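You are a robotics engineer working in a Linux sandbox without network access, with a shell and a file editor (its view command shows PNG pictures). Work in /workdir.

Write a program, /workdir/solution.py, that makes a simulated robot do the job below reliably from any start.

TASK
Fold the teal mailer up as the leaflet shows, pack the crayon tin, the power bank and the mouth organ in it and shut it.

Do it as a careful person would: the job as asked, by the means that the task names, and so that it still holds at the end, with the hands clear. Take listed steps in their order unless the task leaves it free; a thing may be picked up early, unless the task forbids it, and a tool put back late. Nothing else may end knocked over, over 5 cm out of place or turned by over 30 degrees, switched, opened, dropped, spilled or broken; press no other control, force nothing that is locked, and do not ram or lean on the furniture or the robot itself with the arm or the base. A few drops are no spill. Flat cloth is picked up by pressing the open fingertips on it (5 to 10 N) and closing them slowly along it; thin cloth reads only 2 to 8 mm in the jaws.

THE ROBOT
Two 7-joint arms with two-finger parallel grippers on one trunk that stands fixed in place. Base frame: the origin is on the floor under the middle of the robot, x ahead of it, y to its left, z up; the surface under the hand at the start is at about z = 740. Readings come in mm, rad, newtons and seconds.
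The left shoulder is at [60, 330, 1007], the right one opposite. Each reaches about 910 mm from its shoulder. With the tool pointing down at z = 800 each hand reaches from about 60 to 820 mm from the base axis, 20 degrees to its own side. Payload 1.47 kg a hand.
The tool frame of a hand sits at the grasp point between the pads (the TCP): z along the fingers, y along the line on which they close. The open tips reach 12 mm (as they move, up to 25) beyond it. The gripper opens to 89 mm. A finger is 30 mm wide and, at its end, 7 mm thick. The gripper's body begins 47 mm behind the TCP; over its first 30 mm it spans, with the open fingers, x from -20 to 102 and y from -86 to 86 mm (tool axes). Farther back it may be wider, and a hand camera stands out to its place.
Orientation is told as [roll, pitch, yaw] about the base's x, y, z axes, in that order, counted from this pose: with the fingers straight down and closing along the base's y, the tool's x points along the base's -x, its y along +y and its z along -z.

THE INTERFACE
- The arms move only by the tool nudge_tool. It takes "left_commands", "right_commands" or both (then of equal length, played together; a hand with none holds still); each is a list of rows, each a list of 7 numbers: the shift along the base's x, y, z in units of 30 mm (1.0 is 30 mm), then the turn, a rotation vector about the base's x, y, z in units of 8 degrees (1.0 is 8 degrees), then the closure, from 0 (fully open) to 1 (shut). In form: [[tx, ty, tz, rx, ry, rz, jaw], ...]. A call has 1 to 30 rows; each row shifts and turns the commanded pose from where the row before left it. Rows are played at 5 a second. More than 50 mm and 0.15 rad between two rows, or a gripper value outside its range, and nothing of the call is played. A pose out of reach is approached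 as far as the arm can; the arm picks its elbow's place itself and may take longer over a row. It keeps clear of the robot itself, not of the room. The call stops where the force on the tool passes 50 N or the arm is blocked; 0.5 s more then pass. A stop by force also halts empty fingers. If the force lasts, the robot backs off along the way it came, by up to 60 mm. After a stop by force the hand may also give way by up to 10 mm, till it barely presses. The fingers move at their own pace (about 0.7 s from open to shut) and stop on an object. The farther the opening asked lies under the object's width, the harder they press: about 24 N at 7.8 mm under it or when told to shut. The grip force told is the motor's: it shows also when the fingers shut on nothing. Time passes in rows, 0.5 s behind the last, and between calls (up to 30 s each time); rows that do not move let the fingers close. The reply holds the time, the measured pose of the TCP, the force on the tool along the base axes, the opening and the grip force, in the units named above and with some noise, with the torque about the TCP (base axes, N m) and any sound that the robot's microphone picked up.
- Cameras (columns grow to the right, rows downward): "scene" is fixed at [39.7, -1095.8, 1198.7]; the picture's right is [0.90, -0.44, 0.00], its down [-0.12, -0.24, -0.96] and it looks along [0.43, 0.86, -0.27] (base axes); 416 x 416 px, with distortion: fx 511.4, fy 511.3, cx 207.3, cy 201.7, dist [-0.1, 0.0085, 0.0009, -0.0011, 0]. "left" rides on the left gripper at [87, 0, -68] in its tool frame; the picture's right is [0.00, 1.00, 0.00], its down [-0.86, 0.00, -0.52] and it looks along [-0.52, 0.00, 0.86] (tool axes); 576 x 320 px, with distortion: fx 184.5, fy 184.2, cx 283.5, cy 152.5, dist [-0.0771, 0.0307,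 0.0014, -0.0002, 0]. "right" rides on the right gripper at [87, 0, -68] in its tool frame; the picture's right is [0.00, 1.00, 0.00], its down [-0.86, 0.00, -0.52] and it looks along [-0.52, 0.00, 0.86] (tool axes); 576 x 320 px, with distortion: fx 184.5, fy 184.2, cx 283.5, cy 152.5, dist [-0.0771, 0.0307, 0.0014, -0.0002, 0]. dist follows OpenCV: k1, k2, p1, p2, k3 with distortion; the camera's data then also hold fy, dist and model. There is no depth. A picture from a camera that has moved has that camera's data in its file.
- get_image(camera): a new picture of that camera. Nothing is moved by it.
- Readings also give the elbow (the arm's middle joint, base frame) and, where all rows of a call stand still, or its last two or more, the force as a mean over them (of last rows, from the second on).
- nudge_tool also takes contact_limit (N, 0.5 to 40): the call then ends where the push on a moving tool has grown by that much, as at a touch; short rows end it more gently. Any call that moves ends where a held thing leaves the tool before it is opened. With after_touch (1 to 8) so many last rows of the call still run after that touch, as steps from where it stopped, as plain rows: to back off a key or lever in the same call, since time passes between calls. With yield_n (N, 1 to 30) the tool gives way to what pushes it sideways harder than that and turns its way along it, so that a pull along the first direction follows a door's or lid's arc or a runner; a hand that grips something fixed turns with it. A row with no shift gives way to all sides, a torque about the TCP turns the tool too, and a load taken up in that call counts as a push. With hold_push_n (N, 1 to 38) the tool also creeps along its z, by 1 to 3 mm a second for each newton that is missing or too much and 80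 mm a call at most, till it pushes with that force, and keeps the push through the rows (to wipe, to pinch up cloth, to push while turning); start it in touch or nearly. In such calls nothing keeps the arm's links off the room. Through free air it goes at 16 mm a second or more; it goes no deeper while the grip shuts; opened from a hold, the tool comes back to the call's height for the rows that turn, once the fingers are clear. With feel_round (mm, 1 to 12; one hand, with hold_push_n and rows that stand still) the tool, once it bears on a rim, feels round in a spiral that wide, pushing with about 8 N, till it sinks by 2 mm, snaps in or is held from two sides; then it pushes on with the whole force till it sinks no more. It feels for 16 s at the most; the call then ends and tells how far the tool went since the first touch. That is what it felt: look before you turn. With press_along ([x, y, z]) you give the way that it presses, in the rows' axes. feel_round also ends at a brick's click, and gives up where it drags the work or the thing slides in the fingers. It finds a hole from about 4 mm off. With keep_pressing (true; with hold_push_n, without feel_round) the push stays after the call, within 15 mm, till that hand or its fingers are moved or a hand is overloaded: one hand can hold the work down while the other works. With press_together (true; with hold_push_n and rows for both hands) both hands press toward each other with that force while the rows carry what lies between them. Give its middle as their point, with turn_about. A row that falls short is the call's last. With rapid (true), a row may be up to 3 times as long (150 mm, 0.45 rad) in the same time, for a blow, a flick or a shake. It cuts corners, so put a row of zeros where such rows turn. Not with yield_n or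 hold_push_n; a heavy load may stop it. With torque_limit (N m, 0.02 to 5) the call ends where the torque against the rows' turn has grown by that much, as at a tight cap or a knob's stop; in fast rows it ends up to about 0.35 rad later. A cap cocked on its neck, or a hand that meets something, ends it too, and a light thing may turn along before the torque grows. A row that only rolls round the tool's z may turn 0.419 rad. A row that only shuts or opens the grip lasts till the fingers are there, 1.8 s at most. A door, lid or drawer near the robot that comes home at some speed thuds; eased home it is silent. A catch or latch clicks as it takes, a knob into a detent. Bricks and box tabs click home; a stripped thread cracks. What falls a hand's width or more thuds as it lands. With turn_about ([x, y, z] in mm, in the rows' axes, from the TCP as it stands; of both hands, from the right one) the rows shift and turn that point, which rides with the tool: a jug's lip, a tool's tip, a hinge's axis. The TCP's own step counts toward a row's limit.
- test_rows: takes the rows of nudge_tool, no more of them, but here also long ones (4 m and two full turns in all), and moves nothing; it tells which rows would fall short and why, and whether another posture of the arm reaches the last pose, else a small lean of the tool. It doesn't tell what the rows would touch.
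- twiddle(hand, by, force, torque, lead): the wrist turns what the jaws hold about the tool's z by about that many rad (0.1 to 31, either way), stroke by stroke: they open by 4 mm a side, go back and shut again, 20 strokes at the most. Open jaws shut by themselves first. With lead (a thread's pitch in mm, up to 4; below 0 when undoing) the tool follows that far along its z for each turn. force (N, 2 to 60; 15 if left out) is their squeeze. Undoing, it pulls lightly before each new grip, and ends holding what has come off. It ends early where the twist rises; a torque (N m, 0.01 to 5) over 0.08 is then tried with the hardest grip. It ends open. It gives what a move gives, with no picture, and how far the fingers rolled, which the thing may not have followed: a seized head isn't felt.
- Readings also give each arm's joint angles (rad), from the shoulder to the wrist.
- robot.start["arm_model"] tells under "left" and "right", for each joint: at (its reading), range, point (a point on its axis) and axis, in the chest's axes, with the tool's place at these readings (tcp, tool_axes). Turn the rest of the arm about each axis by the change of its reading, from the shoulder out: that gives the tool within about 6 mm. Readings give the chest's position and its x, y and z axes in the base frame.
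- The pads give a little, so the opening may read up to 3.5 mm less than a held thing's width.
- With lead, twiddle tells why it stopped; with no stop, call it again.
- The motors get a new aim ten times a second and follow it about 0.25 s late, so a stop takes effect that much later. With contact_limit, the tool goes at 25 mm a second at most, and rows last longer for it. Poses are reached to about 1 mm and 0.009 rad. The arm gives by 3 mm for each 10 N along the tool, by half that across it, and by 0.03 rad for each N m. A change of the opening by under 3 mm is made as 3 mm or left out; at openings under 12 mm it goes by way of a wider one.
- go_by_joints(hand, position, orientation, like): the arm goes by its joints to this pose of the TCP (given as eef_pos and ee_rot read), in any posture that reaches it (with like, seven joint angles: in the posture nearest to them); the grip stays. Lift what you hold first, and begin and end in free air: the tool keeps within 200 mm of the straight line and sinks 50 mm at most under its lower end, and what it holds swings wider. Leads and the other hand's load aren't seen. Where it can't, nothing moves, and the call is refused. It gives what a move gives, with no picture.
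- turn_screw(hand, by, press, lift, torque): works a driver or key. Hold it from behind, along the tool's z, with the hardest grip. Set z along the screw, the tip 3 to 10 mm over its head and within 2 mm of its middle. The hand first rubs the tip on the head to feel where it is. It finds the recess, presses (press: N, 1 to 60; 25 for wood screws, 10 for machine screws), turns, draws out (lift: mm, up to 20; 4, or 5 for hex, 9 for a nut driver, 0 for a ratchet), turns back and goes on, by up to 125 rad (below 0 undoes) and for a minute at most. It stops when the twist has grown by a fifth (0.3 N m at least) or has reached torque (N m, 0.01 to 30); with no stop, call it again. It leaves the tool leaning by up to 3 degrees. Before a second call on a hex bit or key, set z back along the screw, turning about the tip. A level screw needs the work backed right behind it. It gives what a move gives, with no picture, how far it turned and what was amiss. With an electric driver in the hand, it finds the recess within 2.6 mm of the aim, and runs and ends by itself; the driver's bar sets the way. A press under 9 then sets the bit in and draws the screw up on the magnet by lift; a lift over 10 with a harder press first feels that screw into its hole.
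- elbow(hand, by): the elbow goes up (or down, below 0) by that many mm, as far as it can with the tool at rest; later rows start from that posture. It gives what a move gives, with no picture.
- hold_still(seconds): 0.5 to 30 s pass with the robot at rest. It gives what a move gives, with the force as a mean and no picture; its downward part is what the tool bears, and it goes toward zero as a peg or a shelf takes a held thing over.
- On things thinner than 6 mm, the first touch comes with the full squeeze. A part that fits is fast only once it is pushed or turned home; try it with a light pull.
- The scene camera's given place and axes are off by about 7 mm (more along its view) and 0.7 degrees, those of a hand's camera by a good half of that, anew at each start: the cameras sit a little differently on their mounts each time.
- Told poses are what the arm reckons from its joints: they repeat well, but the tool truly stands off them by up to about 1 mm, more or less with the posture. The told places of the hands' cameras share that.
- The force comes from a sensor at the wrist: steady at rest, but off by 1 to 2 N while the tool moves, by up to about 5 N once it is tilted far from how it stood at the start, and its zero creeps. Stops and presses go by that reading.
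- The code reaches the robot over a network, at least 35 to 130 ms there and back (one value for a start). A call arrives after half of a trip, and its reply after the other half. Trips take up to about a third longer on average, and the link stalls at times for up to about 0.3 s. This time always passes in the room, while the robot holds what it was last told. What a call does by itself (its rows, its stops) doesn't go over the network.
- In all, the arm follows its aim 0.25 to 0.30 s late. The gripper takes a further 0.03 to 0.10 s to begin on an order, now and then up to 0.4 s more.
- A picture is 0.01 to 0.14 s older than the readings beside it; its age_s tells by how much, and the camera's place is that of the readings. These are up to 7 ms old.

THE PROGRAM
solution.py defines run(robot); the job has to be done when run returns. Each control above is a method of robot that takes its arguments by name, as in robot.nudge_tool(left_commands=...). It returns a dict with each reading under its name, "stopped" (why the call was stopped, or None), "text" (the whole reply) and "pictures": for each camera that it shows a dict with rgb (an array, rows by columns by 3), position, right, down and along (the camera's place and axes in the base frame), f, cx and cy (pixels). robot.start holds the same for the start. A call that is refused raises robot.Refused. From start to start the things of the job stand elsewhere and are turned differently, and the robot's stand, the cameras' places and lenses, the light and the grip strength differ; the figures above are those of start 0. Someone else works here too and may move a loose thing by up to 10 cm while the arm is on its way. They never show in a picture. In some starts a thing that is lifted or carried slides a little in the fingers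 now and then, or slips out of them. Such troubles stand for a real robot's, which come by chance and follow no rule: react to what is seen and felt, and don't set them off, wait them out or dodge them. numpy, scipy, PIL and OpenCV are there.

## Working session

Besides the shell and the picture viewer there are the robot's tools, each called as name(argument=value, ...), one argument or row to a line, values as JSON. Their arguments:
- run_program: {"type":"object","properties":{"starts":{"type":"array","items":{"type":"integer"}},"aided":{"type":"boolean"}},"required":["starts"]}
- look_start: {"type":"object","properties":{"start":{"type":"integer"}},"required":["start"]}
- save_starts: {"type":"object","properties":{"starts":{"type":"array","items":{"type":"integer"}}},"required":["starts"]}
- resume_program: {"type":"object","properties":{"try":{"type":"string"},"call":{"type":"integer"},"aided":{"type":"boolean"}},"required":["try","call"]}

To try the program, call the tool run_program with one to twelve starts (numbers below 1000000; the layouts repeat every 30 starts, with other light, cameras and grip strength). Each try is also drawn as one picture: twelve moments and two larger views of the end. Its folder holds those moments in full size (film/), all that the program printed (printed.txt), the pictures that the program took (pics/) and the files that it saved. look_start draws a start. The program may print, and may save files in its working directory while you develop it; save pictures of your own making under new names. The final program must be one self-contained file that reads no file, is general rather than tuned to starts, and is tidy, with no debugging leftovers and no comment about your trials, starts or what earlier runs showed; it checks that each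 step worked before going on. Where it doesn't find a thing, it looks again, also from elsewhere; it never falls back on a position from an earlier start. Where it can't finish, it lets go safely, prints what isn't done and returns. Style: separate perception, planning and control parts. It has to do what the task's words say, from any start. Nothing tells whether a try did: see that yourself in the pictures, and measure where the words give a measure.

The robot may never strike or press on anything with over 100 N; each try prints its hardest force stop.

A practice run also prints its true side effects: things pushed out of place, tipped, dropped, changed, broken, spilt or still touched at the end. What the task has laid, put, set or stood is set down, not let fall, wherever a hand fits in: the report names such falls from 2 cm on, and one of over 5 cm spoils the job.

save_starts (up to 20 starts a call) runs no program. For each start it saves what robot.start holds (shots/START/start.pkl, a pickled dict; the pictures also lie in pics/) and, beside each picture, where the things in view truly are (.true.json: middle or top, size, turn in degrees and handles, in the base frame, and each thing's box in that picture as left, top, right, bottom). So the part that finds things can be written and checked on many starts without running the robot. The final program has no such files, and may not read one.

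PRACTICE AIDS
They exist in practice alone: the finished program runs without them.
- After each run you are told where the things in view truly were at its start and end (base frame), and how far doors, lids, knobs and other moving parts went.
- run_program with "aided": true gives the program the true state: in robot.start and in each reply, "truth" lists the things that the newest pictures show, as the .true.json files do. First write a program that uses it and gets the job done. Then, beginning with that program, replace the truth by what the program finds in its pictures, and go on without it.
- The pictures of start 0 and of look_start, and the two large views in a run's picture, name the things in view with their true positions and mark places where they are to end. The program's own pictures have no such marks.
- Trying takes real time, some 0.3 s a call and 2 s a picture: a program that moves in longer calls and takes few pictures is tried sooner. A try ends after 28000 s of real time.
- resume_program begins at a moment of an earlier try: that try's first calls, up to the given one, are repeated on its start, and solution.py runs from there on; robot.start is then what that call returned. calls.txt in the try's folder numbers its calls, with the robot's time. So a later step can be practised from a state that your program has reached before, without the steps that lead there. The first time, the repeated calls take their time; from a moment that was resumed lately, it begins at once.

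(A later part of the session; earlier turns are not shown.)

```bash
cd /workdir && cat dev/e_*.py
```

```text
# ======================================================================================== planning

CAMERA_EDGE = (FINGER_HALF_WIDTH, 0.0, 0.0)
FAR_EDGE = (-FINGER_HALF_WIDTH, 0.0, 0.0)
SKIM = 0.3
WING_GRIP = 60.0
ROLL_OPENING = 36.0
FRONT_OVERHANGS = 83.0
SIDES_OVERHANG = 20.0
WORK_HALF_WIDTH = 365.0
BLANK_MIDDLE = (0.0, 58.0, 0.0)

Stroke = namedtuple("Stroke", "pin angle hand spot normal")


class TurningPlanner:
    """Brings the flat blank round in strokes: one fingertip pins it while the other swings it about that pin.

    Places are complex numbers in the table's frame: real to the right, imaginary back from the near edge.
    """

    STEP, STEPS, BEAM, DEPTH = 8.0, 11, 50, 8
    REACH, SHOULDER = 685.0, (60.0, 330.0)
    HALF_PINS = np.array([78 + 44j, 78 - 44j, 76 - 106j, 76 + 108j, 68 + 217j, 146 + 42j, 146 - 42j,
                          212 + 37j, 212 - 37j, 48 + 275j])
    HALF_SPOTS = np.array([205 - 51.6j, 205 + 51.6j, 141 - 85j, 141 + 85j, 65 - 120.5j, 138 + 189j, 78 + 256j,
                           40 + 289.5j])
    HALF_NORMALS = np.array([-1j, 1j, 1, 1, -1j, 1, 1, 1j])
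    PINS, SPOTS, NORMALS = (np.r_[half, -half.conj()] for half in (HALF_PINS, HALF_SPOTS, HALF_NORMALS))
    RIM = np.concatenate([along_outline(panel.outline, 30.0)[0] @ [1, 1j] for name, panel in PANELS.items()
                          if name.endswith(("ear", "wing", "inner", "tuck", "front"))])

    def __init__(self, table, free_depth, obstacles):
        """free_depth gives for each x how far back the table is free; obstacles are the frames of loose things."""
        self.table, self.free_depth = table, free_depth
        self.obstacles = [complex(*table.place_of(frame)[:2]) for frame in obstacles]

    @staticmethod
    def arrived(x, y, yaw, slack=0.0):
        return abs(x) <= 22 + slack and 60 - slack <= y <= 190 + slack and abs(yaw) <= 8.5 + slack / 3

    def _room(self, points):
        room = np.minimum(self.free_depth(points.real) - 12 - points.imag, 480 - abs(points.real))
        for obstacle in self.obstacles:
            room = np.minimum(room, abs(points - obstacle) - 62)
        return room

    def _reaches(self, hand, points):
        across = SIDE[hand] * points.real
        ahead = points.imag + self.table.origin[0] - self.SHOULDER[0]
        return (np.hypot(ahead, across - self.SHOULDER[1]) < self.REACH) & (across > -120) & (ahead > 170)

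    def _strokes(self, origin, yaw):
        """Yields every possible stroke with the origin and the yaw that it leads to."""
        facing = np.exp(1j * np.radians(yaw))
        pins = (origin + self.PINS * facing)[:, None, None]
        least_room = min(0.0, self._room(origin + self.RIM * facing).min()) - 1.0
        for sense in (1, -1):
            first = self.STEP - wrap(sense * yaw, self.STEP)
            angles = sense * np.r_[0.0, first + self.STEP * np.arange(self.STEPS)]
            turns = np.exp(1j * np.radians(angles))[None, :, None]

            def swung(points):
                return pins + (origin + np.atleast_1d(points) * facing - pins) * turns
            rim, fingers = swung(self.RIM), swung(self.SPOTS + 18 * self.NORMALS)
            lies_well = ((self._room(rim).min(2) >= least_room) & (rim.imag.min(2) > -105)
                         & (swung(1j * BLANK_MIDDLE[1])[..., 0].imag > 100))
            levers = sense * ((self.SPOTS - self.PINS[:, None]).conj() * -self.NORMALS).imag
            usable = (lies_well[..., None] & (levers[:, None] >= 100) & (pins.imag > 25)
                      & (self._room(fingers) > 35) & (abs(fingers - pins) > 150))
            origins = swung(0j)[..., 0]
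            scores = np.array([levers[:, None] * np.logical_and.accumulate(
                usable & self._reaches(hand, fingers) & self._reaches(OTHER[hand], pins)
                & (SIDE[hand] * (fingers - pins).real > 70), axis=1) for hand in HANDS])
            for p, k in zip(*np.nonzero(scores.max((0, 3)) > 0)):
                if k:
                    h, e = np.unravel_index(scores[:, p, k].argmax(), (2, len(self.SPOTS)))
                    yield (Stroke(self.PINS[p], angles[k], HANDS[h], self.SPOTS[e], self.NORMALS[e]),
                           origins[p, k], wrap(yaw + angles[k]))

    def plan(self, blank):
        """The fewest strokes that bring the blank in front of the robot, or those that get it nearest."""
        def remaining(entry):
            _, origin, yaw = entry
            middle = origin + 1j * BLANK_MIDDLE[1] * np.exp(1j * np.radians(yaw))
            return abs(yaw) / 60 + abs(middle - 175j) / 70

        x, y, yaw = self.table.place_of(blank)
        beam, best = [([], complex(x, y), yaw)], None
        for _ in range(self.DEPTH):
            reached = {}
            for strokes, origin, yaw in beam:
                for stroke, new_origin, new_yaw in self._strokes(origin, yaw):
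                    cell = round(new_origin.real / 20), round(new_origin.imag / 20), round(new_yaw / self.STEP)
                    reached.setdefault(cell, (strokes + [stroke], new_origin, new_yaw))
            ranked = sorted(reached.values(), key=remaining)
            for strokes, origin, yaw in ranked:
                if self.arrived(origin.real, origin.imag, yaw):
                    return strokes
            if ranked and (best is None or remaining(ranked[0]) < remaining(best)):
                best = ranked[0]
            beam = ranked[:self.BEAM]
        return best[0] if best else []


def parking_place(table, thing_frame, blank, others):
    """The nearest free place beside the working space, on the thing's own side."""
    x, y, _ = table.place_of(thing_frame)
    rim = blank.to_base(np.c_[TurningPlanner.RIM.real, TurningPlanner.RIM.imag, 0 * TurningPlanner.RIM.real])
    farthest = min(330.0, 690.0 - table.origin[0])

    def cost(place):
        spot = table.to_base([*place, 0.0])
        crowding = sum(max(0.0, 135 - np.linalg.norm(spot - other.origin)) for other in others)
        crowding += max(0.0, 110 - np.linalg.norm(rim - spot, axis=1).min())
        return 10 * crowding + np.hypot(place[0] - x, place[1] - y)
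    return table.shifted(*min(((np.sign(x) * u, v) for u in (410, 435, 460, 485) for v in sweep(75, farthest, 20)),
                              key=cost))


def upright(table, hand, point, direction, nearest_spin, opening=0.0):
    """The hand pointing down at a point of the base frame, its flat sides facing along `direction` (a base yaw)."""
    spin = nearest_spin + wrap(SIDE[hand] * (table.yaw + 90 - direction) - nearest_spin, 180)
    return Frame(*point, table.yaw).hand(hand, (0, 0, 0), spin=spin, opening=opening)


def upright_posture(spin):
    """Joint angles with the elbow up and the upper arm untwisted, from which all of the work is within range."""
    return np.radians([22.0, 0.0, 0.0, 112.0, 0.0, 70.0, spin - 162.0])


def viewpoint(table, mailer, hand):
    """High beside the mailer, the camera looking across it."""
    x, y, _ = table.to_local(mailer.to_base(BLANK_MIDDLE))
    over = table.shifted(np.clip(x, -120, 120), min(y, 630 - table.origin[0]))
    return over.hand(hand, (130, 0, 240), spin=270, out=15, opening=FULL_OPENING)


def survey_poses(hand):
    """Places from which the hand, turned four ways, sees the whole table."""
    ahead = Frame(0, 0, TABLE_HEIGHT, -90)
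    return [ahead.hand(hand, point, spin=spin, opening=FULL_OPENING)
            for point, spin in (((200, 480, 270), 5), ((260, 560, 270), 90), ((200, 570, 250), 180),
                                ((200, 560, 250), 270))]


def stroke_ways(table, blank, stroke):
    """The pinning hand's pose, and the pushing hand's way from beside the card's edge to the stroke's end."""
    pin = blank.shifted(stroke.pin.real, stroke.pin.imag)
    direction = blank.yaw + np.degrees(np.angle(stroke.normal))
    midway = upright(table, stroke.hand, pin.origin, direction + stroke.angle / 2, 160)

    def pusher(angle, gap):
        arm = stroke.spot + (FINGER_HALF_WIDTH + gap) * stroke.normal - stroke.pin
        point = pin.shifted(0, 0, angle).to_base([arm.real, arm.imag, SKIM + tip_length(0)])
        return Pose(point, turn("z", angle - stroke.angle / 2) @ midway.R, 0.0)
    return (upright(table, OTHER[stroke.hand], pin.origin + [0, 0, 0.5], table.yaw, 270),
            [pusher(0, 10)] + [pusher(angle, 0) for angle in sweep(0, stroke.angle, 3)] + [pusher(stroke.angle, 6)])


def side_flap_push(frame, hand, sense, gap=0.0):
    """The shut hand at the rear edge of its side flap (sense -1) or at the front edge (sense 1)."""
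    return frame.hand(hand, (200, -sense * (52 + FINGER_HALF_WIDTH + gap), SKIM), spin=180)


def front_wall_push(frame, hand, gap):
    return frame.hand(hand, (70, -WALL_HINGE_Y - CARD / 2 - FINGER_HALF_WIDTH - gap, 7), spin=180, out=15)


def wing_grip(frame, hand, lid_hinge, lid_slope, opening=0.0, out=84.0):
    """A hand that lies nearly level with a wing between its fingers; lid_hinge is (Y, Z)."""
    point = (WING_HINGE_X + 10, lid_hinge[0] + WING_GRIP * cos(lid_slope), lid_hinge[1] + WING_GRIP * sin(lid_slope))
    pose = frame.hand(hand, point, spin=180, out=out, front=lid_slope)
    return pose._replace(opening=opening)


def lid_hinge_at(back):
    return WALL_HINGE_Y + WALL * cos(back), CARD / 2 + WALL * sin(back)


def back_wall_way(frame, backs, lid_slopes):
    return [wing_grip(frame, "right", lid_hinge_at(back), slope) for back, slope in zip(backs, lid_slopes)]


def front_wall_way(frame, angles):
    """The shut right hand lifts the front wall from below and folds it over."""
    way = []
    for a in angles:
        point = (62, -WALL_HINGE_Y - 52 * cos(a) - CARD / 2 * sin(a), CARD / 2 * (1 - cos(a)) + 52 * sin(a))
        way.append(frame.hand("right", point, spin=0, front=np.interp(a, [40, 110], [33, 5]), at=FAR_EDGE))
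    return way


def front_ear_way(frame, hand, angles, gap=0.0):
    """The upright hand turns with the ear and pushes it round with the flat side of its fingers."""
    off = CARD / 2 + gap
    return [frame.hand(hand, (EAR_HINGE_X + 35 * cos(a) + off * sin(a), -WALL_HINGE_Y - 1 + 35 * sin(a) - off * cos(a), 7),
                       spin=180 - a, at=CAMERA_EDGE) for a in angles]


def behind_back_ear(frame, hand, x, y):
    return frame.hand(hand, (x, y, 22), spin=180, out=58)


def back_ear_way(frame, hand, angles):
    """The hand reaches in from the side, under the wing, and sweeps the ear round with its tip."""
    way = []
    for a in angles:
        radius = np.interp(a, [90, 120], [32, 42])
        off = FINGER_HALF_WIDTH * abs(cos(a)) + CARD / 2
        point = (EAR_HINGE_X + radius * cos(a) + off * sin(a), WALL_HINGE_Y + 1 - radius * sin(a) + off * cos(a), 16)
        way.append(frame.hand(hand, point, spin=180, out=50, at=(0, -5, 0)))
    return way


def ear_press(frame, hand, y, height):
    """The shut hand across the top edge of an ear that is folded in."""
    return frame.hand(hand, (EAR_HINGE_X + 2, y, height), spin=270)


def floor_hold(frame, hand):
    """The shut hand on its own side of the floor, leaning away from the other hand."""
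    return frame.hand(hand, (56, 3, CARD), spin=270, out=15, at=CAMERA_EDGE)


def flap_point(outer, top, y, reach):
    """A point on the underside of the right inner wall, `reach` from its crease."""
    R, t = panel_motions({"right outer": outer, "right top": top})["right inner"]
    return R @ [PANELS["right inner"].hinge[0] + reach, y, 0.0] + t


def flap_lift_way(frame, hand, angles):
    """The pad of the open hand's outer finger lifts the strip of the side flap that overhangs the table."""
    return [frame.hand(hand, flap_point(min(a, 90), max(a - 90, 0), -50, np.interp(a, [-12, 20], [55, 48])),
                       spin=180, out=28, front=-10, opening=FULL_OPENING, at=(0, FULL_OPENING / 2, 0))
            for a in angles]


def flap_roll_way(frame, hand):
    """The inner finger rolls the raised side flap over until its inner wall lies level."""
    stations = [(30, 10, 40, 25, -5), (50, 20, 40, 25, -5), (70, 25, 40, 25, 0), (90, 25, 38, 25, 0),
                (90, 45, 34, 22, 3), (90, 65, 31, 15, 6), (90, 80, 29, 8, 8), (90, 90, 29, 3, 10)]
    return [frame.hand(hand, flap_point(outer, top, -8, reach), spin=180, out=out, front=front,
                       opening=ROLL_OPENING, at=(0, -ROLL_OPENING / 2 - 4, 0))
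            for outer, top, reach, out, front in stations]


def straddle(frame, hand, height, opening, gap):
    """The hand astride the side wall, its outer pad `gap` from the outer wall."""
    return frame.hand(hand, (SIDE_HINGE_X + CARD / 2 + gap, -8, height), spin=180, front=10, opening=opening,
                      at=(0, opening / 2, 0))


def carried(frame, folds, panel, flat_pose):
    """Where a hand that holds a panel in the flat blank comes to when the creases are at `folds`."""
    R, t = panel_motions(folds)[panel]
    return Pose(frame.to_base(R @ flat_pose.p + t), frame.R @ R @ flat_pose.R, flat_pose.opening)


def tuck_grip(frame, lid, tuck):
    """The right hand lies level and holds the tuck flap from the side."""
    flat = Frame(0, 0, 0, 0).hand("right", (63, TUCK_HINGE_Y + 43, CARD / 2), spin=0, out=90)
    return carried(frame, {"back": UPRIGHT, "lid": lid, "tuck": tuck}, "tuck", flat)


def wing_pinch(frame, hand, lid, wing, opening=0.0):
    """The hand holds its wing by the faces, at a slant to the wing's crease."""
    s = SIDE[hand]
    spot = Frame(s * (WING_HINGE_X + 34), LID_HINGE_Y + 62, 0, s * 30)
    flat = spot.hand(hand, (0, 0, CARD / 2), spin=180, out=90, opening=opening)
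    return carried(frame, {"back": UPRIGHT, "lid": lid, hand + " wing": wing}, hand + " wing", flat)


def wing_clamp(frame, hand, lid, x, behind, opening):
    """The level hand with its tips at `x`: one pad `behind` the lid, the other over the wing."""
    flat = Frame(0, 0, 0, 0).hand(hand, (x, LID_HINGE_Y + 64, opening / 2 - behind), spin=180, out=90, opening=opening)
    return carried(frame, {"back": UPRIGHT, "lid": lid}, "lid", flat)


def wall_hold(frame):
    """The shut left hand on top of the left wall, leaning out of the lid's way."""
    return frame.hand("left", (91, -10, BOX_HEIGHT), spin=180, out=55, at=(0, 5, 0))


def lid_tongs(frame, lid, reach, tuck=None, opening=FULL_OPENING):
    """The upright right hand: its rear finger on the lid and, if `tuck` is given, its front finger on the tuck flap."""
    motions = panel_motions({"back": UPRIGHT, "lid": lid, "tuck": tuck or 0.0})
    rear, end = (motions["lid"][0] @ [0, LID_HINGE_Y + r, 0] + motions["lid"][1] for r in (reach, LID + 2))
    rear[1] = max(rear[1], end[1])
    if tuck:
        crease, tip = (motions["tuck"][0] @ [0, TUCK_HINGE_Y + r, 0] + motions["tuck"][1] for r in (0, TUCK))
        opening = rear[1] - np.interp(rear[2], [tip[2], crease[2]], [tip[1], crease[1]])
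    return frame.hand("right", rear - [0, opening / 2, 0], spin=270, opening=opening)
```

```bash
cd /workdir && sed -n 1,270p dev/f_*.py
```

```text
# ============================================================================================= job

class Job:
    """Folds, packs and shuts the mailer, and looks after each step whether it has worked."""

    def __init__(self, robot):
        self.arms = Arms(robot)
        self.eyes = Eyes()
        self.table = self.free_depth = self.mailer = None
        self.folds = {name: 0.0 for name in PANELS}
        self.places = {}
        self.packed = []
        self.locked = set()
        self.held = None

    def steps(self):
        """Each step as what it is, its action, and the test that it is done."""
        def between(crease, low, high):
            return lambda: low <= self.folds[crease] <= high

        def doing(action, *arguments):
            return lambda: action(*arguments)

        steps = [("lay the blank out at the table's edge", self.lay_out, lambda: self.lies_at(FRONT_OVERHANGS)),
                 ("fold the back wall up", self.fold_back_wall, between("back", 70, 110)),
                 ("fold the front wall up", self.fold_front_wall, between("front", 70, 110))]
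        for hand in ("right", "left"):
            steps += [(f"fold the {hand} front ear in", doing(self.fold_front_ear, hand),
                       between(f"{hand} front ear", 65, 130)),
                      (f"fold the {hand} back ear in", doing(self.fold_back_ear, hand),
                       between(f"{hand} back ear", 65, 130))]
        steps.append(("stand the walls upright", self.square_walls,
                      lambda: min(self.folds["front"], self.folds["back"]) > 85.5))
        for hand in ("right", "left"):
            steps.append((f"roll the {hand} side wall over and lock it", doing(self.roll_side_wall, hand),
                          doing(self.locked.__contains__, hand)))
        steps.append(("push the box onto the table", self.push_back, lambda: self.lies_at(self.packing_depth(), 25)))
        for thing in THINGS:
            steps.append((f"pack the {thing.name}", doing(self.pack, thing), doing(self.packed.__contains__, thing)))
        return steps + [("fold the tuck flap", self.crease_tuck, between("tuck", 65, 120)),
                        ("fold the wings", self.crease_wings,
                         lambda: min(self.folds[f"{hand} wing"] for hand in HANDS) > 80),
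                        ("shut the lid", self.shut_lid, lambda: self.folds["lid"] > 82 and self.folds["tuck"] > 70)]

    def run(self):
        steps = self.steps()
        try:
            self.survey()
            while steps:
                self.attempt(*steps[0])
                steps.pop(0)
        except (Unfinished, Mishap, self.arms.robot.Refused) as trouble:
            self.let_go()
            print(f"Stopped: {trouble}. Not done: {'; '.join(what for what, _, _ in steps)}.")

    def attempt(self, what, action, done, tries=4):
        for _ in range(tries):
            if done():
                return
            try:
                action()
            except Mishap as mishap:
                print(f"While trying to {what}: {mishap}")
                self.let_go()
                self.look(*self.loose_creases())
        if not done():
            raise Unfinished(f"could not {what}")

    def let_go(self):
        """Sets down what is carried, and takes both hands up and away."""
        arms = self.arms
        if self.held and arms.opening(self.held) > 15:
            arms.touch(self.held, raised(arms.pose(self.held), TABLE_HEIGHT - arms.tip(self.held)[2]), 4)
        self.held = None
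        for hand in HANDS:
            here = opened(arms.pose(hand), min(FULL_OPENING, arms.opening(hand) + 12))
            if arms.tip(hand)[2] < TABLE_HEIGHT + 220:
                away = backed_off(here, 80)
                try:
                    arms.move({hand: [here, None, None, away, raised(away, 90)]}, speed=80)
                except Mishap as mishap:
                    print(f"While taking the {hand} hand away: {mishap}")

    # ----------------------------------------------------------------------------------- looking

    def survey(self):
        """Looks over the whole table: for its edge, the blank and the things."""
        for hand in sorted(HANDS, key=lambda hand: -abs(self.arms.pose(hand).p[1])):
            self.arms.take_posture(hand, survey_poses(hand)[0], upright_posture(0))
        for _ in range(3):
            pictures = self.survey_pictures()
            self.mailer = self.eyes.find_blank(pictures)
            if self.mailer:
                break
        else:
            raise Unfinished("the blank was not found")
        self.table, self.free_depth = self.eyes.find_table(pictures, self.mailer)
        self.note_things(pictures)

    def survey_pictures(self):
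        pictures = []
        for left, right in zip(survey_poses("left"), survey_poses("right")):
            self.arms.travel({"left": left, "right": right}, 240)
            pictures += [self.arms.picture(hand) for hand in HANDS]
        return pictures

    def note_things(self, pictures):
        for thing in THINGS:
            if thing not in self.packed:
                self.places[thing] = self.eyes.find_thing(thing, pictures, self.mailer, self.folds)

    def loose_creases(self):
        return [name for name, panel in PANELS.items() if panel.parent and name.split()[0] not in self.locked
                or name.endswith("wing")]

    def look(self, *creases):
        """Measures from above where the mailer lies and how far the named creases are folded."""
        self.arms.travel({hand: viewpoint(self.table, self.mailer, hand) for hand in HANDS}, 235)
        for hand in HANDS:
            if self.arms.shoulder_twist(hand) > 35:
                self.arms.take_posture(hand, raised(self.arms.pose(hand), 40), upright_posture(270))
        pictures = [self.arms.picture(hand) for hand in HANDS]
        found = (self.eyes.measure_mailer(pictures, self.mailer, self.folds, creases)
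                 or self.eyes.measure_mailer(self.survey_pictures(), self.mailer, self.folds, self.loose_creases()))
        if not found:
            raise Unfinished("the mailer was not found again")
        self.mailer, self.folds = found

    def approach(self, goals, height):
        """Brings the hands near the mailer, and makes sure that it has not been moved meanwhile."""
        self.arms.travel(goals, height)
        if not self.eyes.mailer_in_place([self.arms.picture(hand) for hand in HANDS], self.mailer, self.folds):
            before = self.mailer
            self.look()
            if np.abs(before.place_of(self.mailer)).max() > 4:
                raise Mishap("the mailer has been moved")
            self.arms.travel(goals, height)

    def lies_at(self, depth, tolerance=4.0):
        _, y, yaw = self.table.place_of(self.mailer)
        return abs(y - depth) < tolerance and abs(yaw) < tolerance / 2

    def packing_depth(self):
        return max(480 - self.table.origin[0], 70.0)

    # ---------------------------------------------------------------------------- moving things

    def pick(self, thing):
        """Takes a thing by its long sides and lifts it just clear of the others. Returns the hand."""
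        arms = self.arms
        for _ in range(5):
            if self.places[thing] is None:
                self.note_things(self.survey_pictures())
                continue
            place = self.places[thing]
            hand = "right" if self.table.place_of(place)[0] > 0 else "left"
            grasp = upright(self.table, hand, place.origin + [0, 0, 4], place.yaw, 150, thing.width)
            arms.travel({hand: opened(raised(grasp, 75), FULL_OPENING), OTHER[hand]: self.aside(OTHER[hand])}, 215)
            seen = self.places[thing] = self.eyes.find_thing(thing, [arms.picture(hand)], self.mailer, self.folds)
            if seen and np.linalg.norm(seen.origin - place.origin) < 20 and abs(wrap(seen.yaw - place.yaw, 180)) < 20:
                break
        else:
            raise Mishap(f"the {thing.name} was not found")
        grasp = Pose(grasp.p + seen.origin - place.origin, turn("z", wrap(seen.yaw - place.yaw, 180)) @ grasp.R,
                     thing.width + 22)
        arms.move({hand: [raised(grasp, 28), None]}, speed=150)
        arms.touch(hand, grasp, 8)
        if arms.pose(hand).p[2] > grasp.p[2] + 6:
            raise Mishap(f"the fingers met something beside the {thing.name}")
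        arms.set_opening(hand, thing.width - 8)
        self.held = hand
        arms.move({hand: [opened(raised(grasp, 24), thing.width - 8), None]}, speed=80, carrying=True)
        self.check_grip(thing)
        return hand

    def aside(self, hand):
        pose = viewpoint(self.table, self.mailer, hand)
        return shifted(pose, self.table, x=SIDE[hand] * 90)

    def check_grip(self, thing):
        if abs(self.arms.opening(self.held) - thing.width + 1) > 5:
            raise Mishap(f"the {thing.name} is not in the fingers")

    def set_down(self, thing, pose):
        """Lowers the held thing until it stands, which should be at `pose`, and lets go."""
        arms, hand = self.arms, self.held
        self.check_grip(thing)
        arms.touch(hand, raised(pose, -5), 3)
        if arms.pose(hand).p[2] > pose.p[2] + 12:
            return False
        arms.set_opening(hand, thing.width + 10)
        self.held = None
        arms.move({hand: [raised(arms.pose(hand), 90)]}, speed=120)
        return True

    def clear_space(self):
        """Moves the things that lie in the way of the blank or the hands to the side."""
        for thing in THINGS:
            place = self.places[thing]
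            if place and abs(self.table.place_of(place)[0]) < WORK_HALF_WIDTH:
                hand = self.pick(thing)
                others = [frame for other, frame in self.places.items() if frame and other != thing]
                spot = parking_place(self.table, self.places[thing], self.mailer, others)
                here = self.arms.pose(hand)
                over = here._replace(p=np.array([*spot.origin[:2], here.p[2]]))
                self.arms.move({hand: [over, None]}, speed=150, carrying=True)
                self.places[thing] = Frame(*spot.origin, self.places[thing].yaw)
                if not self.set_down(thing, raised(over, -24)):
                    raise Mishap(f"the {thing.name} did not reach the table")

    def pack(self, thing):
        """Lays a thing on those already in the box: the wide ones from front to back, the narrow one across."""
        arms = self.arms
        spin = 0 if thing.width > 35 else 270
        hand = self.pick(thing)
        level = CARD + sum(other.height for other in self.packed) + 4

        def at(x, z, turned=spin):
            return opened(self.mailer.hand(hand, (x, 4, z), spin=turned, opening=thing.width), thing.width - 8)
        aside, high = at(215, 28, max(spin, 20)), BOX_HEIGHT + 14
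        arms.move({hand: [aside._replace(R=arms.pose(hand).R), aside, at(160, 28), None]}, speed=150, carrying=True)
        self.check_grip(thing)
        arms.picture(hand)
        arms.move({hand: [at(160, high), at(0, high), None]}, speed=150, carrying=True)
        if not self.set_down(thing, at(0, level)):
            arms.move({hand: [at(0, high + 15), at(200, high + 15), at(200, 40)]}, speed=120, carrying=True)
            self.places[thing] = self.mailer.shifted(SIDE[hand] * 200, 4, 90 + spin)
            raise Mishap(f"the {thing.name} met the box's rim")
        arms.picture(hand)
        self.packed.append(thing)
        self.look()

    # --------------------------------------------------------------------------- moving the mailer

    def lay_out(self):
        """Turns the blank until its lid points away from the robot and its front wall overhangs the table."""
        self.clear_space()
        self.look()
        for _ in range(12):
            if TurningPlanner.arrived(*self.table.place_of(self.mailer), slack=12):
                break
            obstacles = [frame for frame in self.places.values() if frame]
            strokes = TurningPlanner(self.table, self.free_depth, obstacles).plan(self.mailer)
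            if not strokes:
                raise Mishap("there is no room to turn the blank")
            self.swing(strokes[0])
        else:
            raise Mishap("the blank does not come round")
        self.slide_to(FRONT_OVERHANGS)

    def swing(self, stroke):
        arms, pusher, pinner = self.arms, stroke.hand, OTHER[stroke.hand]
        pin, way = stroke_ways(self.table, self.mailer, stroke)
        self.approach({pinner: raised(pin, 60), pusher: raised(way[0], 60)}, 200)
        arms.move({pinner: [raised(pin, 8)], pusher: [raised(way[0], 8)]}, speed=120)
        arms.move({pinner: [pin], pusher: [way[0]]}, speed=30)
        arms.move({pinner: [None], pusher: way[1:]}, speed=55)
        arms.move({pinner: [raised(pin, 40)], pusher: [raised(way[-1], 40)]})
        swung = self.mailer.shifted(stroke.pin.real, stroke.pin.imag, stroke.angle)
        self.mailer = swung.shifted(-stroke.pin.real, -stroke.pin.imag)
        self.look()

    def slide_to(self, depth):
        """Both hands draw or push the mailer by its side flaps, square to the table, to `depth` behind the edge."""
        for _ in range(3):
            if self.lies_at(depth):
                return
            x, y, yaw = self.table.place_of(self.mailer)
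```

```bash
cd /workdir && sed -n 271,520p dev/f_*.py; ./mk dev/stub.py; cat lg
```

```text
            room_to_square = abs(y - depth) > 3.5 * abs(yaw)
            aim = depth if room_to_square else depth + 8 + 7 * abs(yaw)
            goal, sense = self.table.shifted(x, aim), np.sign(aim - y)
            starts = {hand: side_flap_push(self.mailer, hand, sense, 9) for hand in HANDS}
            self.approach({hand: raised(starts[hand], 8) for hand in HANDS}, 215)
            self.arms.move({hand: [starts[hand]] for hand in HANDS}, speed=30)
            self.arms.move({hand: [side_flap_push(goal, hand, sense), None] for hand in HANDS}, speed=40)
            ends = {hand: side_flap_push(goal, hand, sense, 5) for hand in HANDS}
            self.arms.move({hand: [ends[hand], raised(ends[hand], 60)] for hand in HANDS})
            self.mailer = goal
            self.look()

    def push_back(self):
        """Both hands push the box by its front wall to where it is packed and shut."""
        arms, box = self.arms, self.mailer
        x, y, _ = self.table.place_of(box)
        goal = self.table.shifted(x, max(y + 5, self.packing_depth()))
        self.approach({hand: raised(front_wall_push(box, hand, 14), 95) for hand in HANDS}, 200)
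        arms.move({hand: [front_wall_push(box, hand, 14)] for hand in HANDS}, speed=120)
        arms.move({hand: [front_wall_push(goal, hand, 0), None] for hand in HANDS}, speed=50)
        arms.move({hand: [front_wall_push(goal, hand, 14), raised(front_wall_push(goal, hand, 14), 100)]
                   for hand in HANDS})
        self.mailer = goal
        self.look("lid")

    # ------------------------------------------------------------------------------------ folding

    def hold(self, hand, pose, force):
        self.arms.move({hand: [raised(pose, 25), raised(pose, 6)]}, speed=150)
        self.arms.move({hand: [raised(pose, -1)]}, speed=30)
        self.arms.hold_down(hand, force)

    def fold_back_wall(self):
        """Pressing the overhang rocks the lid off the table; the right hand takes its wing and folds the wall over."""
        self.slide_to(FRONT_OVERHANGS)
        arms, box = self.arms, self.mailer
        edge, tilt = -self.table.place_of(box)[1] - 4, 16.0
        lever = LID_HINGE_Y - edge

        def rocker(z):
            return box.hand("left", (50, edge - 22, z), at=FAR_EDGE)

        def holder(z):
            return box.hand("left", (55, -42, z), spin=10, front=20, at=CAMERA_EDGE)
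        grip = wing_grip(box, "right", (edge + lever * cos(tilt), lever * sin(tilt)), tilt, 60)
        self.approach({"left": rocker(12), "right": backed_off(grip, 75)}, 150)
        arms.move({"left": [rocker(-9.5), None]}, speed=15)
        arms.move({"left": [None], "right": [grip]}, speed=100)
        arms.move({"left": [None], "right": [opened(grip, 0)]})
        arms.move({"left": [rocker(40), holder(45), holder(22)]}, speed=150)
        arms.move({"left": [holder(2)], "right": back_wall_way(box, [34], [30])}, speed=20)
        arms.hold_down("left", 28)
        for start, end in ((34, 90), (90, 135), (135, 146), (146, 151), (151, 156)):
            backs = sweep(start, end, 6)[1:]
            slopes = np.interp(backs, [34, 60, 85, 110, 156], [30, 52, 68, 74, 82])
            arms.move({"right": back_wall_way(box, backs, slopes) + [None]}, speed=40)
        arms.wait(20)
        backs = sweep(156, 92, 6)
        arms.move({"right": back_wall_way(box, backs, np.interp(backs, [92, 156], [56, 82])) + [None]}, speed=60)
        arms.set_opening("right", 30)
        arms.move({"right": [backed_off(arms.pose("right"), 80)]})
        arms.lift("left", 30)
        self.folds.update({"back": UPRIGHT, "lid": -42, "left back ear": -42, "right back ear": -42})
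        self.look("back", "lid", "left back ear", "right back ear")

    def fold_front_wall(self):
        arms, box = self.arms, self.mailer
        holder = box.hand("left", (58, 20, CARD))
        way = front_wall_way(box, [-12])
        start = shifted(way[0], box, y=-22)
        self.approach({"left": box.hand("left", (110, -20, 200)), "right": box.hand("right", (130, -100, 200))}, 200)
        arms.move({"left": [raised(holder, 120), raised(holder, 40)],
                   "right": [box.hand("right", (120, -120, 100), spin=10, front=10), raised(start, 50)]})
        self.hold("left", holder, 30)
        arms.move({"right": [start, None] + way}, speed=100)
        for begin, end in ((-12, 135), (135, 148), (148, 153)):
            arms.move({"right": front_wall_way(box, sweep(begin, end)) + [None]}, speed=50)
        arms.wait(20)
        way = front_wall_way(box, sweep(153, 68))
        arms.move({"right": way + [raised(way[-1], 60)]}, speed=80)
        arms.lift("left", 90)
        self.folds.update({"front": UPRIGHT, "left front ear": -24, "right front ear": -24})
        self.look("front", "left front ear", "right front ear")

    def fold_front_ear(self, hand):
        arms, box, other = self.arms, self.mailer, OTHER[hand]
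        holder, way = floor_hold(box, other), front_ear_way(box, hand, [-42], gap=16)
        self.approach({other: raised(holder, 80), hand: raised(way[0], 80)}, 215)
        self.hold(other, holder, 25)
        arms.move({hand: way + [None]})
        arms.move({hand: front_ear_way(box, hand, sweep(-42, 151, 7)) + [None]}, speed=60)
        arms.wait(10)
        way = front_ear_way(box, hand, sweep(151, 70, 7))
        arms.move({hand: way + [raised(way[-1], 70)]}, speed=100)
        arms.move({hand: [box.hand(hand, (170, -50, 150), spin=150)], other: [raised(holder, 90)]})
        self.folds[f"{hand} front ear"] = UPRIGHT
        self.look("front", f"{hand} front ear")

    def fold_back_ear(self, hand):
        arms, box, other = self.arms, self.mailer, OTHER[hand]
        holder = floor_hold(box, other)

        def behind(x, y):
            return behind_back_ear(box, hand, x, y)
        self.approach({other: raised(holder, 80), hand: raised(behind(195, 118), 20)}, 215)
        self.hold(other, holder, 25)
        arms.move({hand: [behind(170, 118), behind(124, 118), None]})
        arms.move({hand: [behind(126, 70)] + back_ear_way(box, hand, sweep(45, 90, 12)) + [None]}, speed=50)
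        arms.move({hand: back_ear_way(box, hand, sweep(90, 153, 12)[1:]) + [None]}, speed=50)
        arms.wait(10)
        way = back_ear_way(box, hand, sweep(153, 70, 12))
        arms.move({hand: way + [backed_off(way[-1], 80)]}, speed=100)
        arms.lift(other, 90)
        self.folds[f"{hand} back ear"] = UPRIGHT
        self.look("back", "lid", f"{hand} back ear")

    def square_walls(self):
        """Folding the ears drags the walls outward; pressing the ears down draws the walls upright again."""
        arms, box = self.arms, self.mailer
        self.approach({hand: ear_press(box, hand, 28, 130) for hand in HANDS}, 215)
        for y in (28, -28):
            arms.move({hand: [ear_press(box, hand, y, 90), ear_press(box, hand, y, 72)] for hand in HANDS}, speed=100)
            for height in (62, 60, 58.5, 57):
                if max(arms.force(hand)[2] for hand in HANDS) < 4:
                    arms.move({hand: [ear_press(box, hand, y, height), None] for hand in HANDS}, speed=20)
            arms.wait(4)
            arms.move({hand: [ear_press(box, hand, y, 90)] for hand in HANDS}, speed=60)
        self.look("front", "back", "lid")

    def roll_side_wall(self, hand):
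        """Lifts the side flap where it overhangs, rolls it over the ears and presses its tabs home."""
        arms, other, outward = self.arms, OTHER[hand], SIDE[hand]
        if not self.locked:
            self.slide_to(SIDES_OVERHANG)
        box = self.mailer
        holder, way = floor_hold(box, other), flap_lift_way(box, hand, [-12])
        start = shifted(way[0], box, x=outward * 22)
        self.approach({other: raised(holder, 80), hand: raised(start, 60)}, 215)
        self.hold(other, holder, 25)
        arms.move({hand: [start, None] + way}, speed=80)
        arms.move({hand: flap_lift_way(box, hand, sweep(-12, 20)[1:]) + [None]}, speed=60)
        arms.move({hand: flap_lift_way(box, hand, sweep(20, 128)[1:]) + [None]}, speed=70)
        arms.wait(3)
        way = flap_lift_way(box, hand, sweep(128, 40)[1:])
        arms.move({hand: way + [shifted(way[-1], box, x=outward * 110)]}, speed=120)

        clicks = arms.clicks
        way = flap_roll_way(box, hand)
        arms.move({hand: [shifted(way[0], box, x=outward * 25, z=10), way[0]]}, speed=100)
        arms.move({hand: way[1:] + [None]}, speed=50)
        arms.move({hand: [straddle(box, hand, z, ROLL_OPENING, 2.3) for z in (60, 31)] + [None]}, speed=25)
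        for height, opening in ((29, 24), (27.5, 13), (26, 13)):
            arms.move({hand: [straddle(box, hand, height, opening, 0.5), None, None]}, speed=10)
        for height in (26, 22, 18):
            if arms.clicks < clicks + 2 and arms.force(hand)[2] < 25:
                arms.move({hand: [opened(straddle(box, hand, height, 10, 0), 8), None, None]}, speed=20)
        arms.move({hand: [opened(arms.pose(hand), 40), None, None]})
        arms.move({hand: [raised(arms.pose(hand), 70)]}, speed=60)
        self.press_wall_top(hand)
        arms.lift(other, 90)
        self.folds.update({f"{hand} {part}": UPRIGHT for part in ("outer", "top", "inner")})
        if arms.clicks > clicks:
            self.locked.add(hand)
        self.look("front", "back", "lid", f"{hand} outer")

    def press_wall_top(self, hand):
        arms = self.arms
        top = self.mailer.hand(hand, (87, -2, BOX_HEIGHT + 2), spin=180, front=5)
        arms.move({hand: [raised(top, 25), None, None, raised(top, 6)]}, speed=100)
        for depth in (1, 4, 7):
            if arms.force(hand)[2] < 15:
                arms.move({hand: [raised(top, -depth), None]}, speed=20)
        arms.move({hand: [raised(top, 40)]}, speed=60)

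    def crease_tuck(self):
        arms, box, lid = self.arms, self.mailer, self.folds["lid"]
        holder, grip = wall_hold(box), opened(tuck_grip(box, lid, 0), 50)
        self.approach({"left": raised(holder, 60), "right": backed_off(grip, 90)}, 230)
        self.hold("left", holder, 10)
        arms.move({"right": [grip, None]}, speed=100)
        arms.set_opening("right", 0)
        arms.move({"right": [tuck_grip(box, lid, tuck) for tuck in sweep(0, 142, 7)[1:]] + [None]}, speed=80)
        arms.wait(15)
        arms.move({"right": [tuck_grip(box, lid, tuck) for tuck in sweep(142, 88, 7)[1:]] + [None]}, speed=80)
        arms.set_opening("right", 20)
        arms.move({"right": [backed_off(arms.pose("right"), 100)], "left": [raised(holder, 60)]})
        self.folds.update({"tuck": 85, "right wing": -12})
        self.look("lid", "tuck", "right wing")

    def crease_wings(self):
        """Both hands bend the wings up, then take them from the side and clamp them against the lid."""
        arms, box, lid = self.arms, self.mailer, self.folds["lid"]

        def both(way, speed):
            arms.move({hand: way(hand) + [None] for hand in HANDS}, speed=speed)

        def pinch(*states):
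            return lambda hand: [wing_pinch(box, hand, lid, *np.atleast_1d(state)) for state in states]

        def clamp(*states):
            return lambda hand: [wing_clamp(box, hand, lid, *state) for state in states]
        self.approach({hand: backed_off(wing_pinch(box, hand, lid, 0, 50), 70) for hand in HANDS}, 215)
        both(pinch((0, 50)), 100)
        arms.move({hand: pinch(0)(hand) for hand in HANDS})
        both(pinch(*sweep(0, 93, 7)[1:]), 100)
        arms.wait(5)
        both(pinch(*sweep(93, 56, 7)[1:]), 100)
        arms.move({hand: pinch((56, 20))(hand) for hand in HANDS})
        both(lambda hand: [backed_off(arms.pose(hand), 50)] + clamp((160, 8, 38), (130, 8, 38))(hand), 200)
        both(clamp((95, 8, 38), (75, 1, 31), (50, 0, 30)), 50)
        both(clamp((50, 0, 15), (50, 0, 15)), 30)
        arms.wait(12)
        both(clamp((50, 2, 32), (85, 4, 34), (160, 4, 34)), 60)
        self.folds.update({"left wing": 96, "right wing": 96})
        self.look("lid", "tuck", "left wing", "right wing")

    def shut_lid(self):
        """The right hand brings the lid over, squeezes the tuck flap behind the front wall and presses it home."""
        arms, box, lid = self.arms, self.mailer, min(self.folds["lid"], 45)

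        def tongs(*state):
            return lid_tongs(box, *state)

        def reach(angle):
            return np.interp(angle, [-40, 0, 50], [100, 92, 62])
        holder, start = wall_hold(box), shifted(tongs(lid, reach(lid)), box, y=14)
        self.approach({"left": raised(holder, 60), "right": raised(start, 80)}, 230)
        self.hold("left", holder, 10)
        arms.move({"right": [start]}, speed=100)
        arms.move({"right": [tongs(angle, reach(angle)) for angle in sweep(lid, 50, 8)] + [None]}, speed=60)
        for state in ((50, 62, None, 80), (50, 62, None, 70), (51, 61, 98), (53, 58, 112)):
            arms.move({"right": [opened(tongs(*state), arms.asked["right"]), None, tongs(*state), None]}, speed=30)
        for state in ((57, 54, 114), (62, 49, 113), (68, 42, 108)):
            arms.move({"right": [tongs(*state), None]}, speed=30)
        opening = arms.asked["right"]

        def pressing(y, z):
            return box.hand("right", (0, y - opening / 2, z), spin=270, opening=opening)
        arms.move({"right": [pressing(6, 80), pressing(-8, 78), pressing(-30, 74), None]}, speed=30)
        for z in (70, 68, 66):
            if arms.force("right")[2] < 8:
                arms.move({"right": [pressing(-32, z), None]}, speed=30)
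        arms.wait(10)
        arms.move({"right": [pressing(-32, 140)], "left": [None, raised(holder, 60)]}, speed=60)
        self.folds.update({"lid": UPRIGHT, "tuck": UPRIGHT})
        self.look("lid", "tuck")


def run(robot):
    Job(robot).run()
#!/bin/bash
cat $(ls -d /workdir/runs/* | tail -${1:-1} | head -1)/log.txt
```

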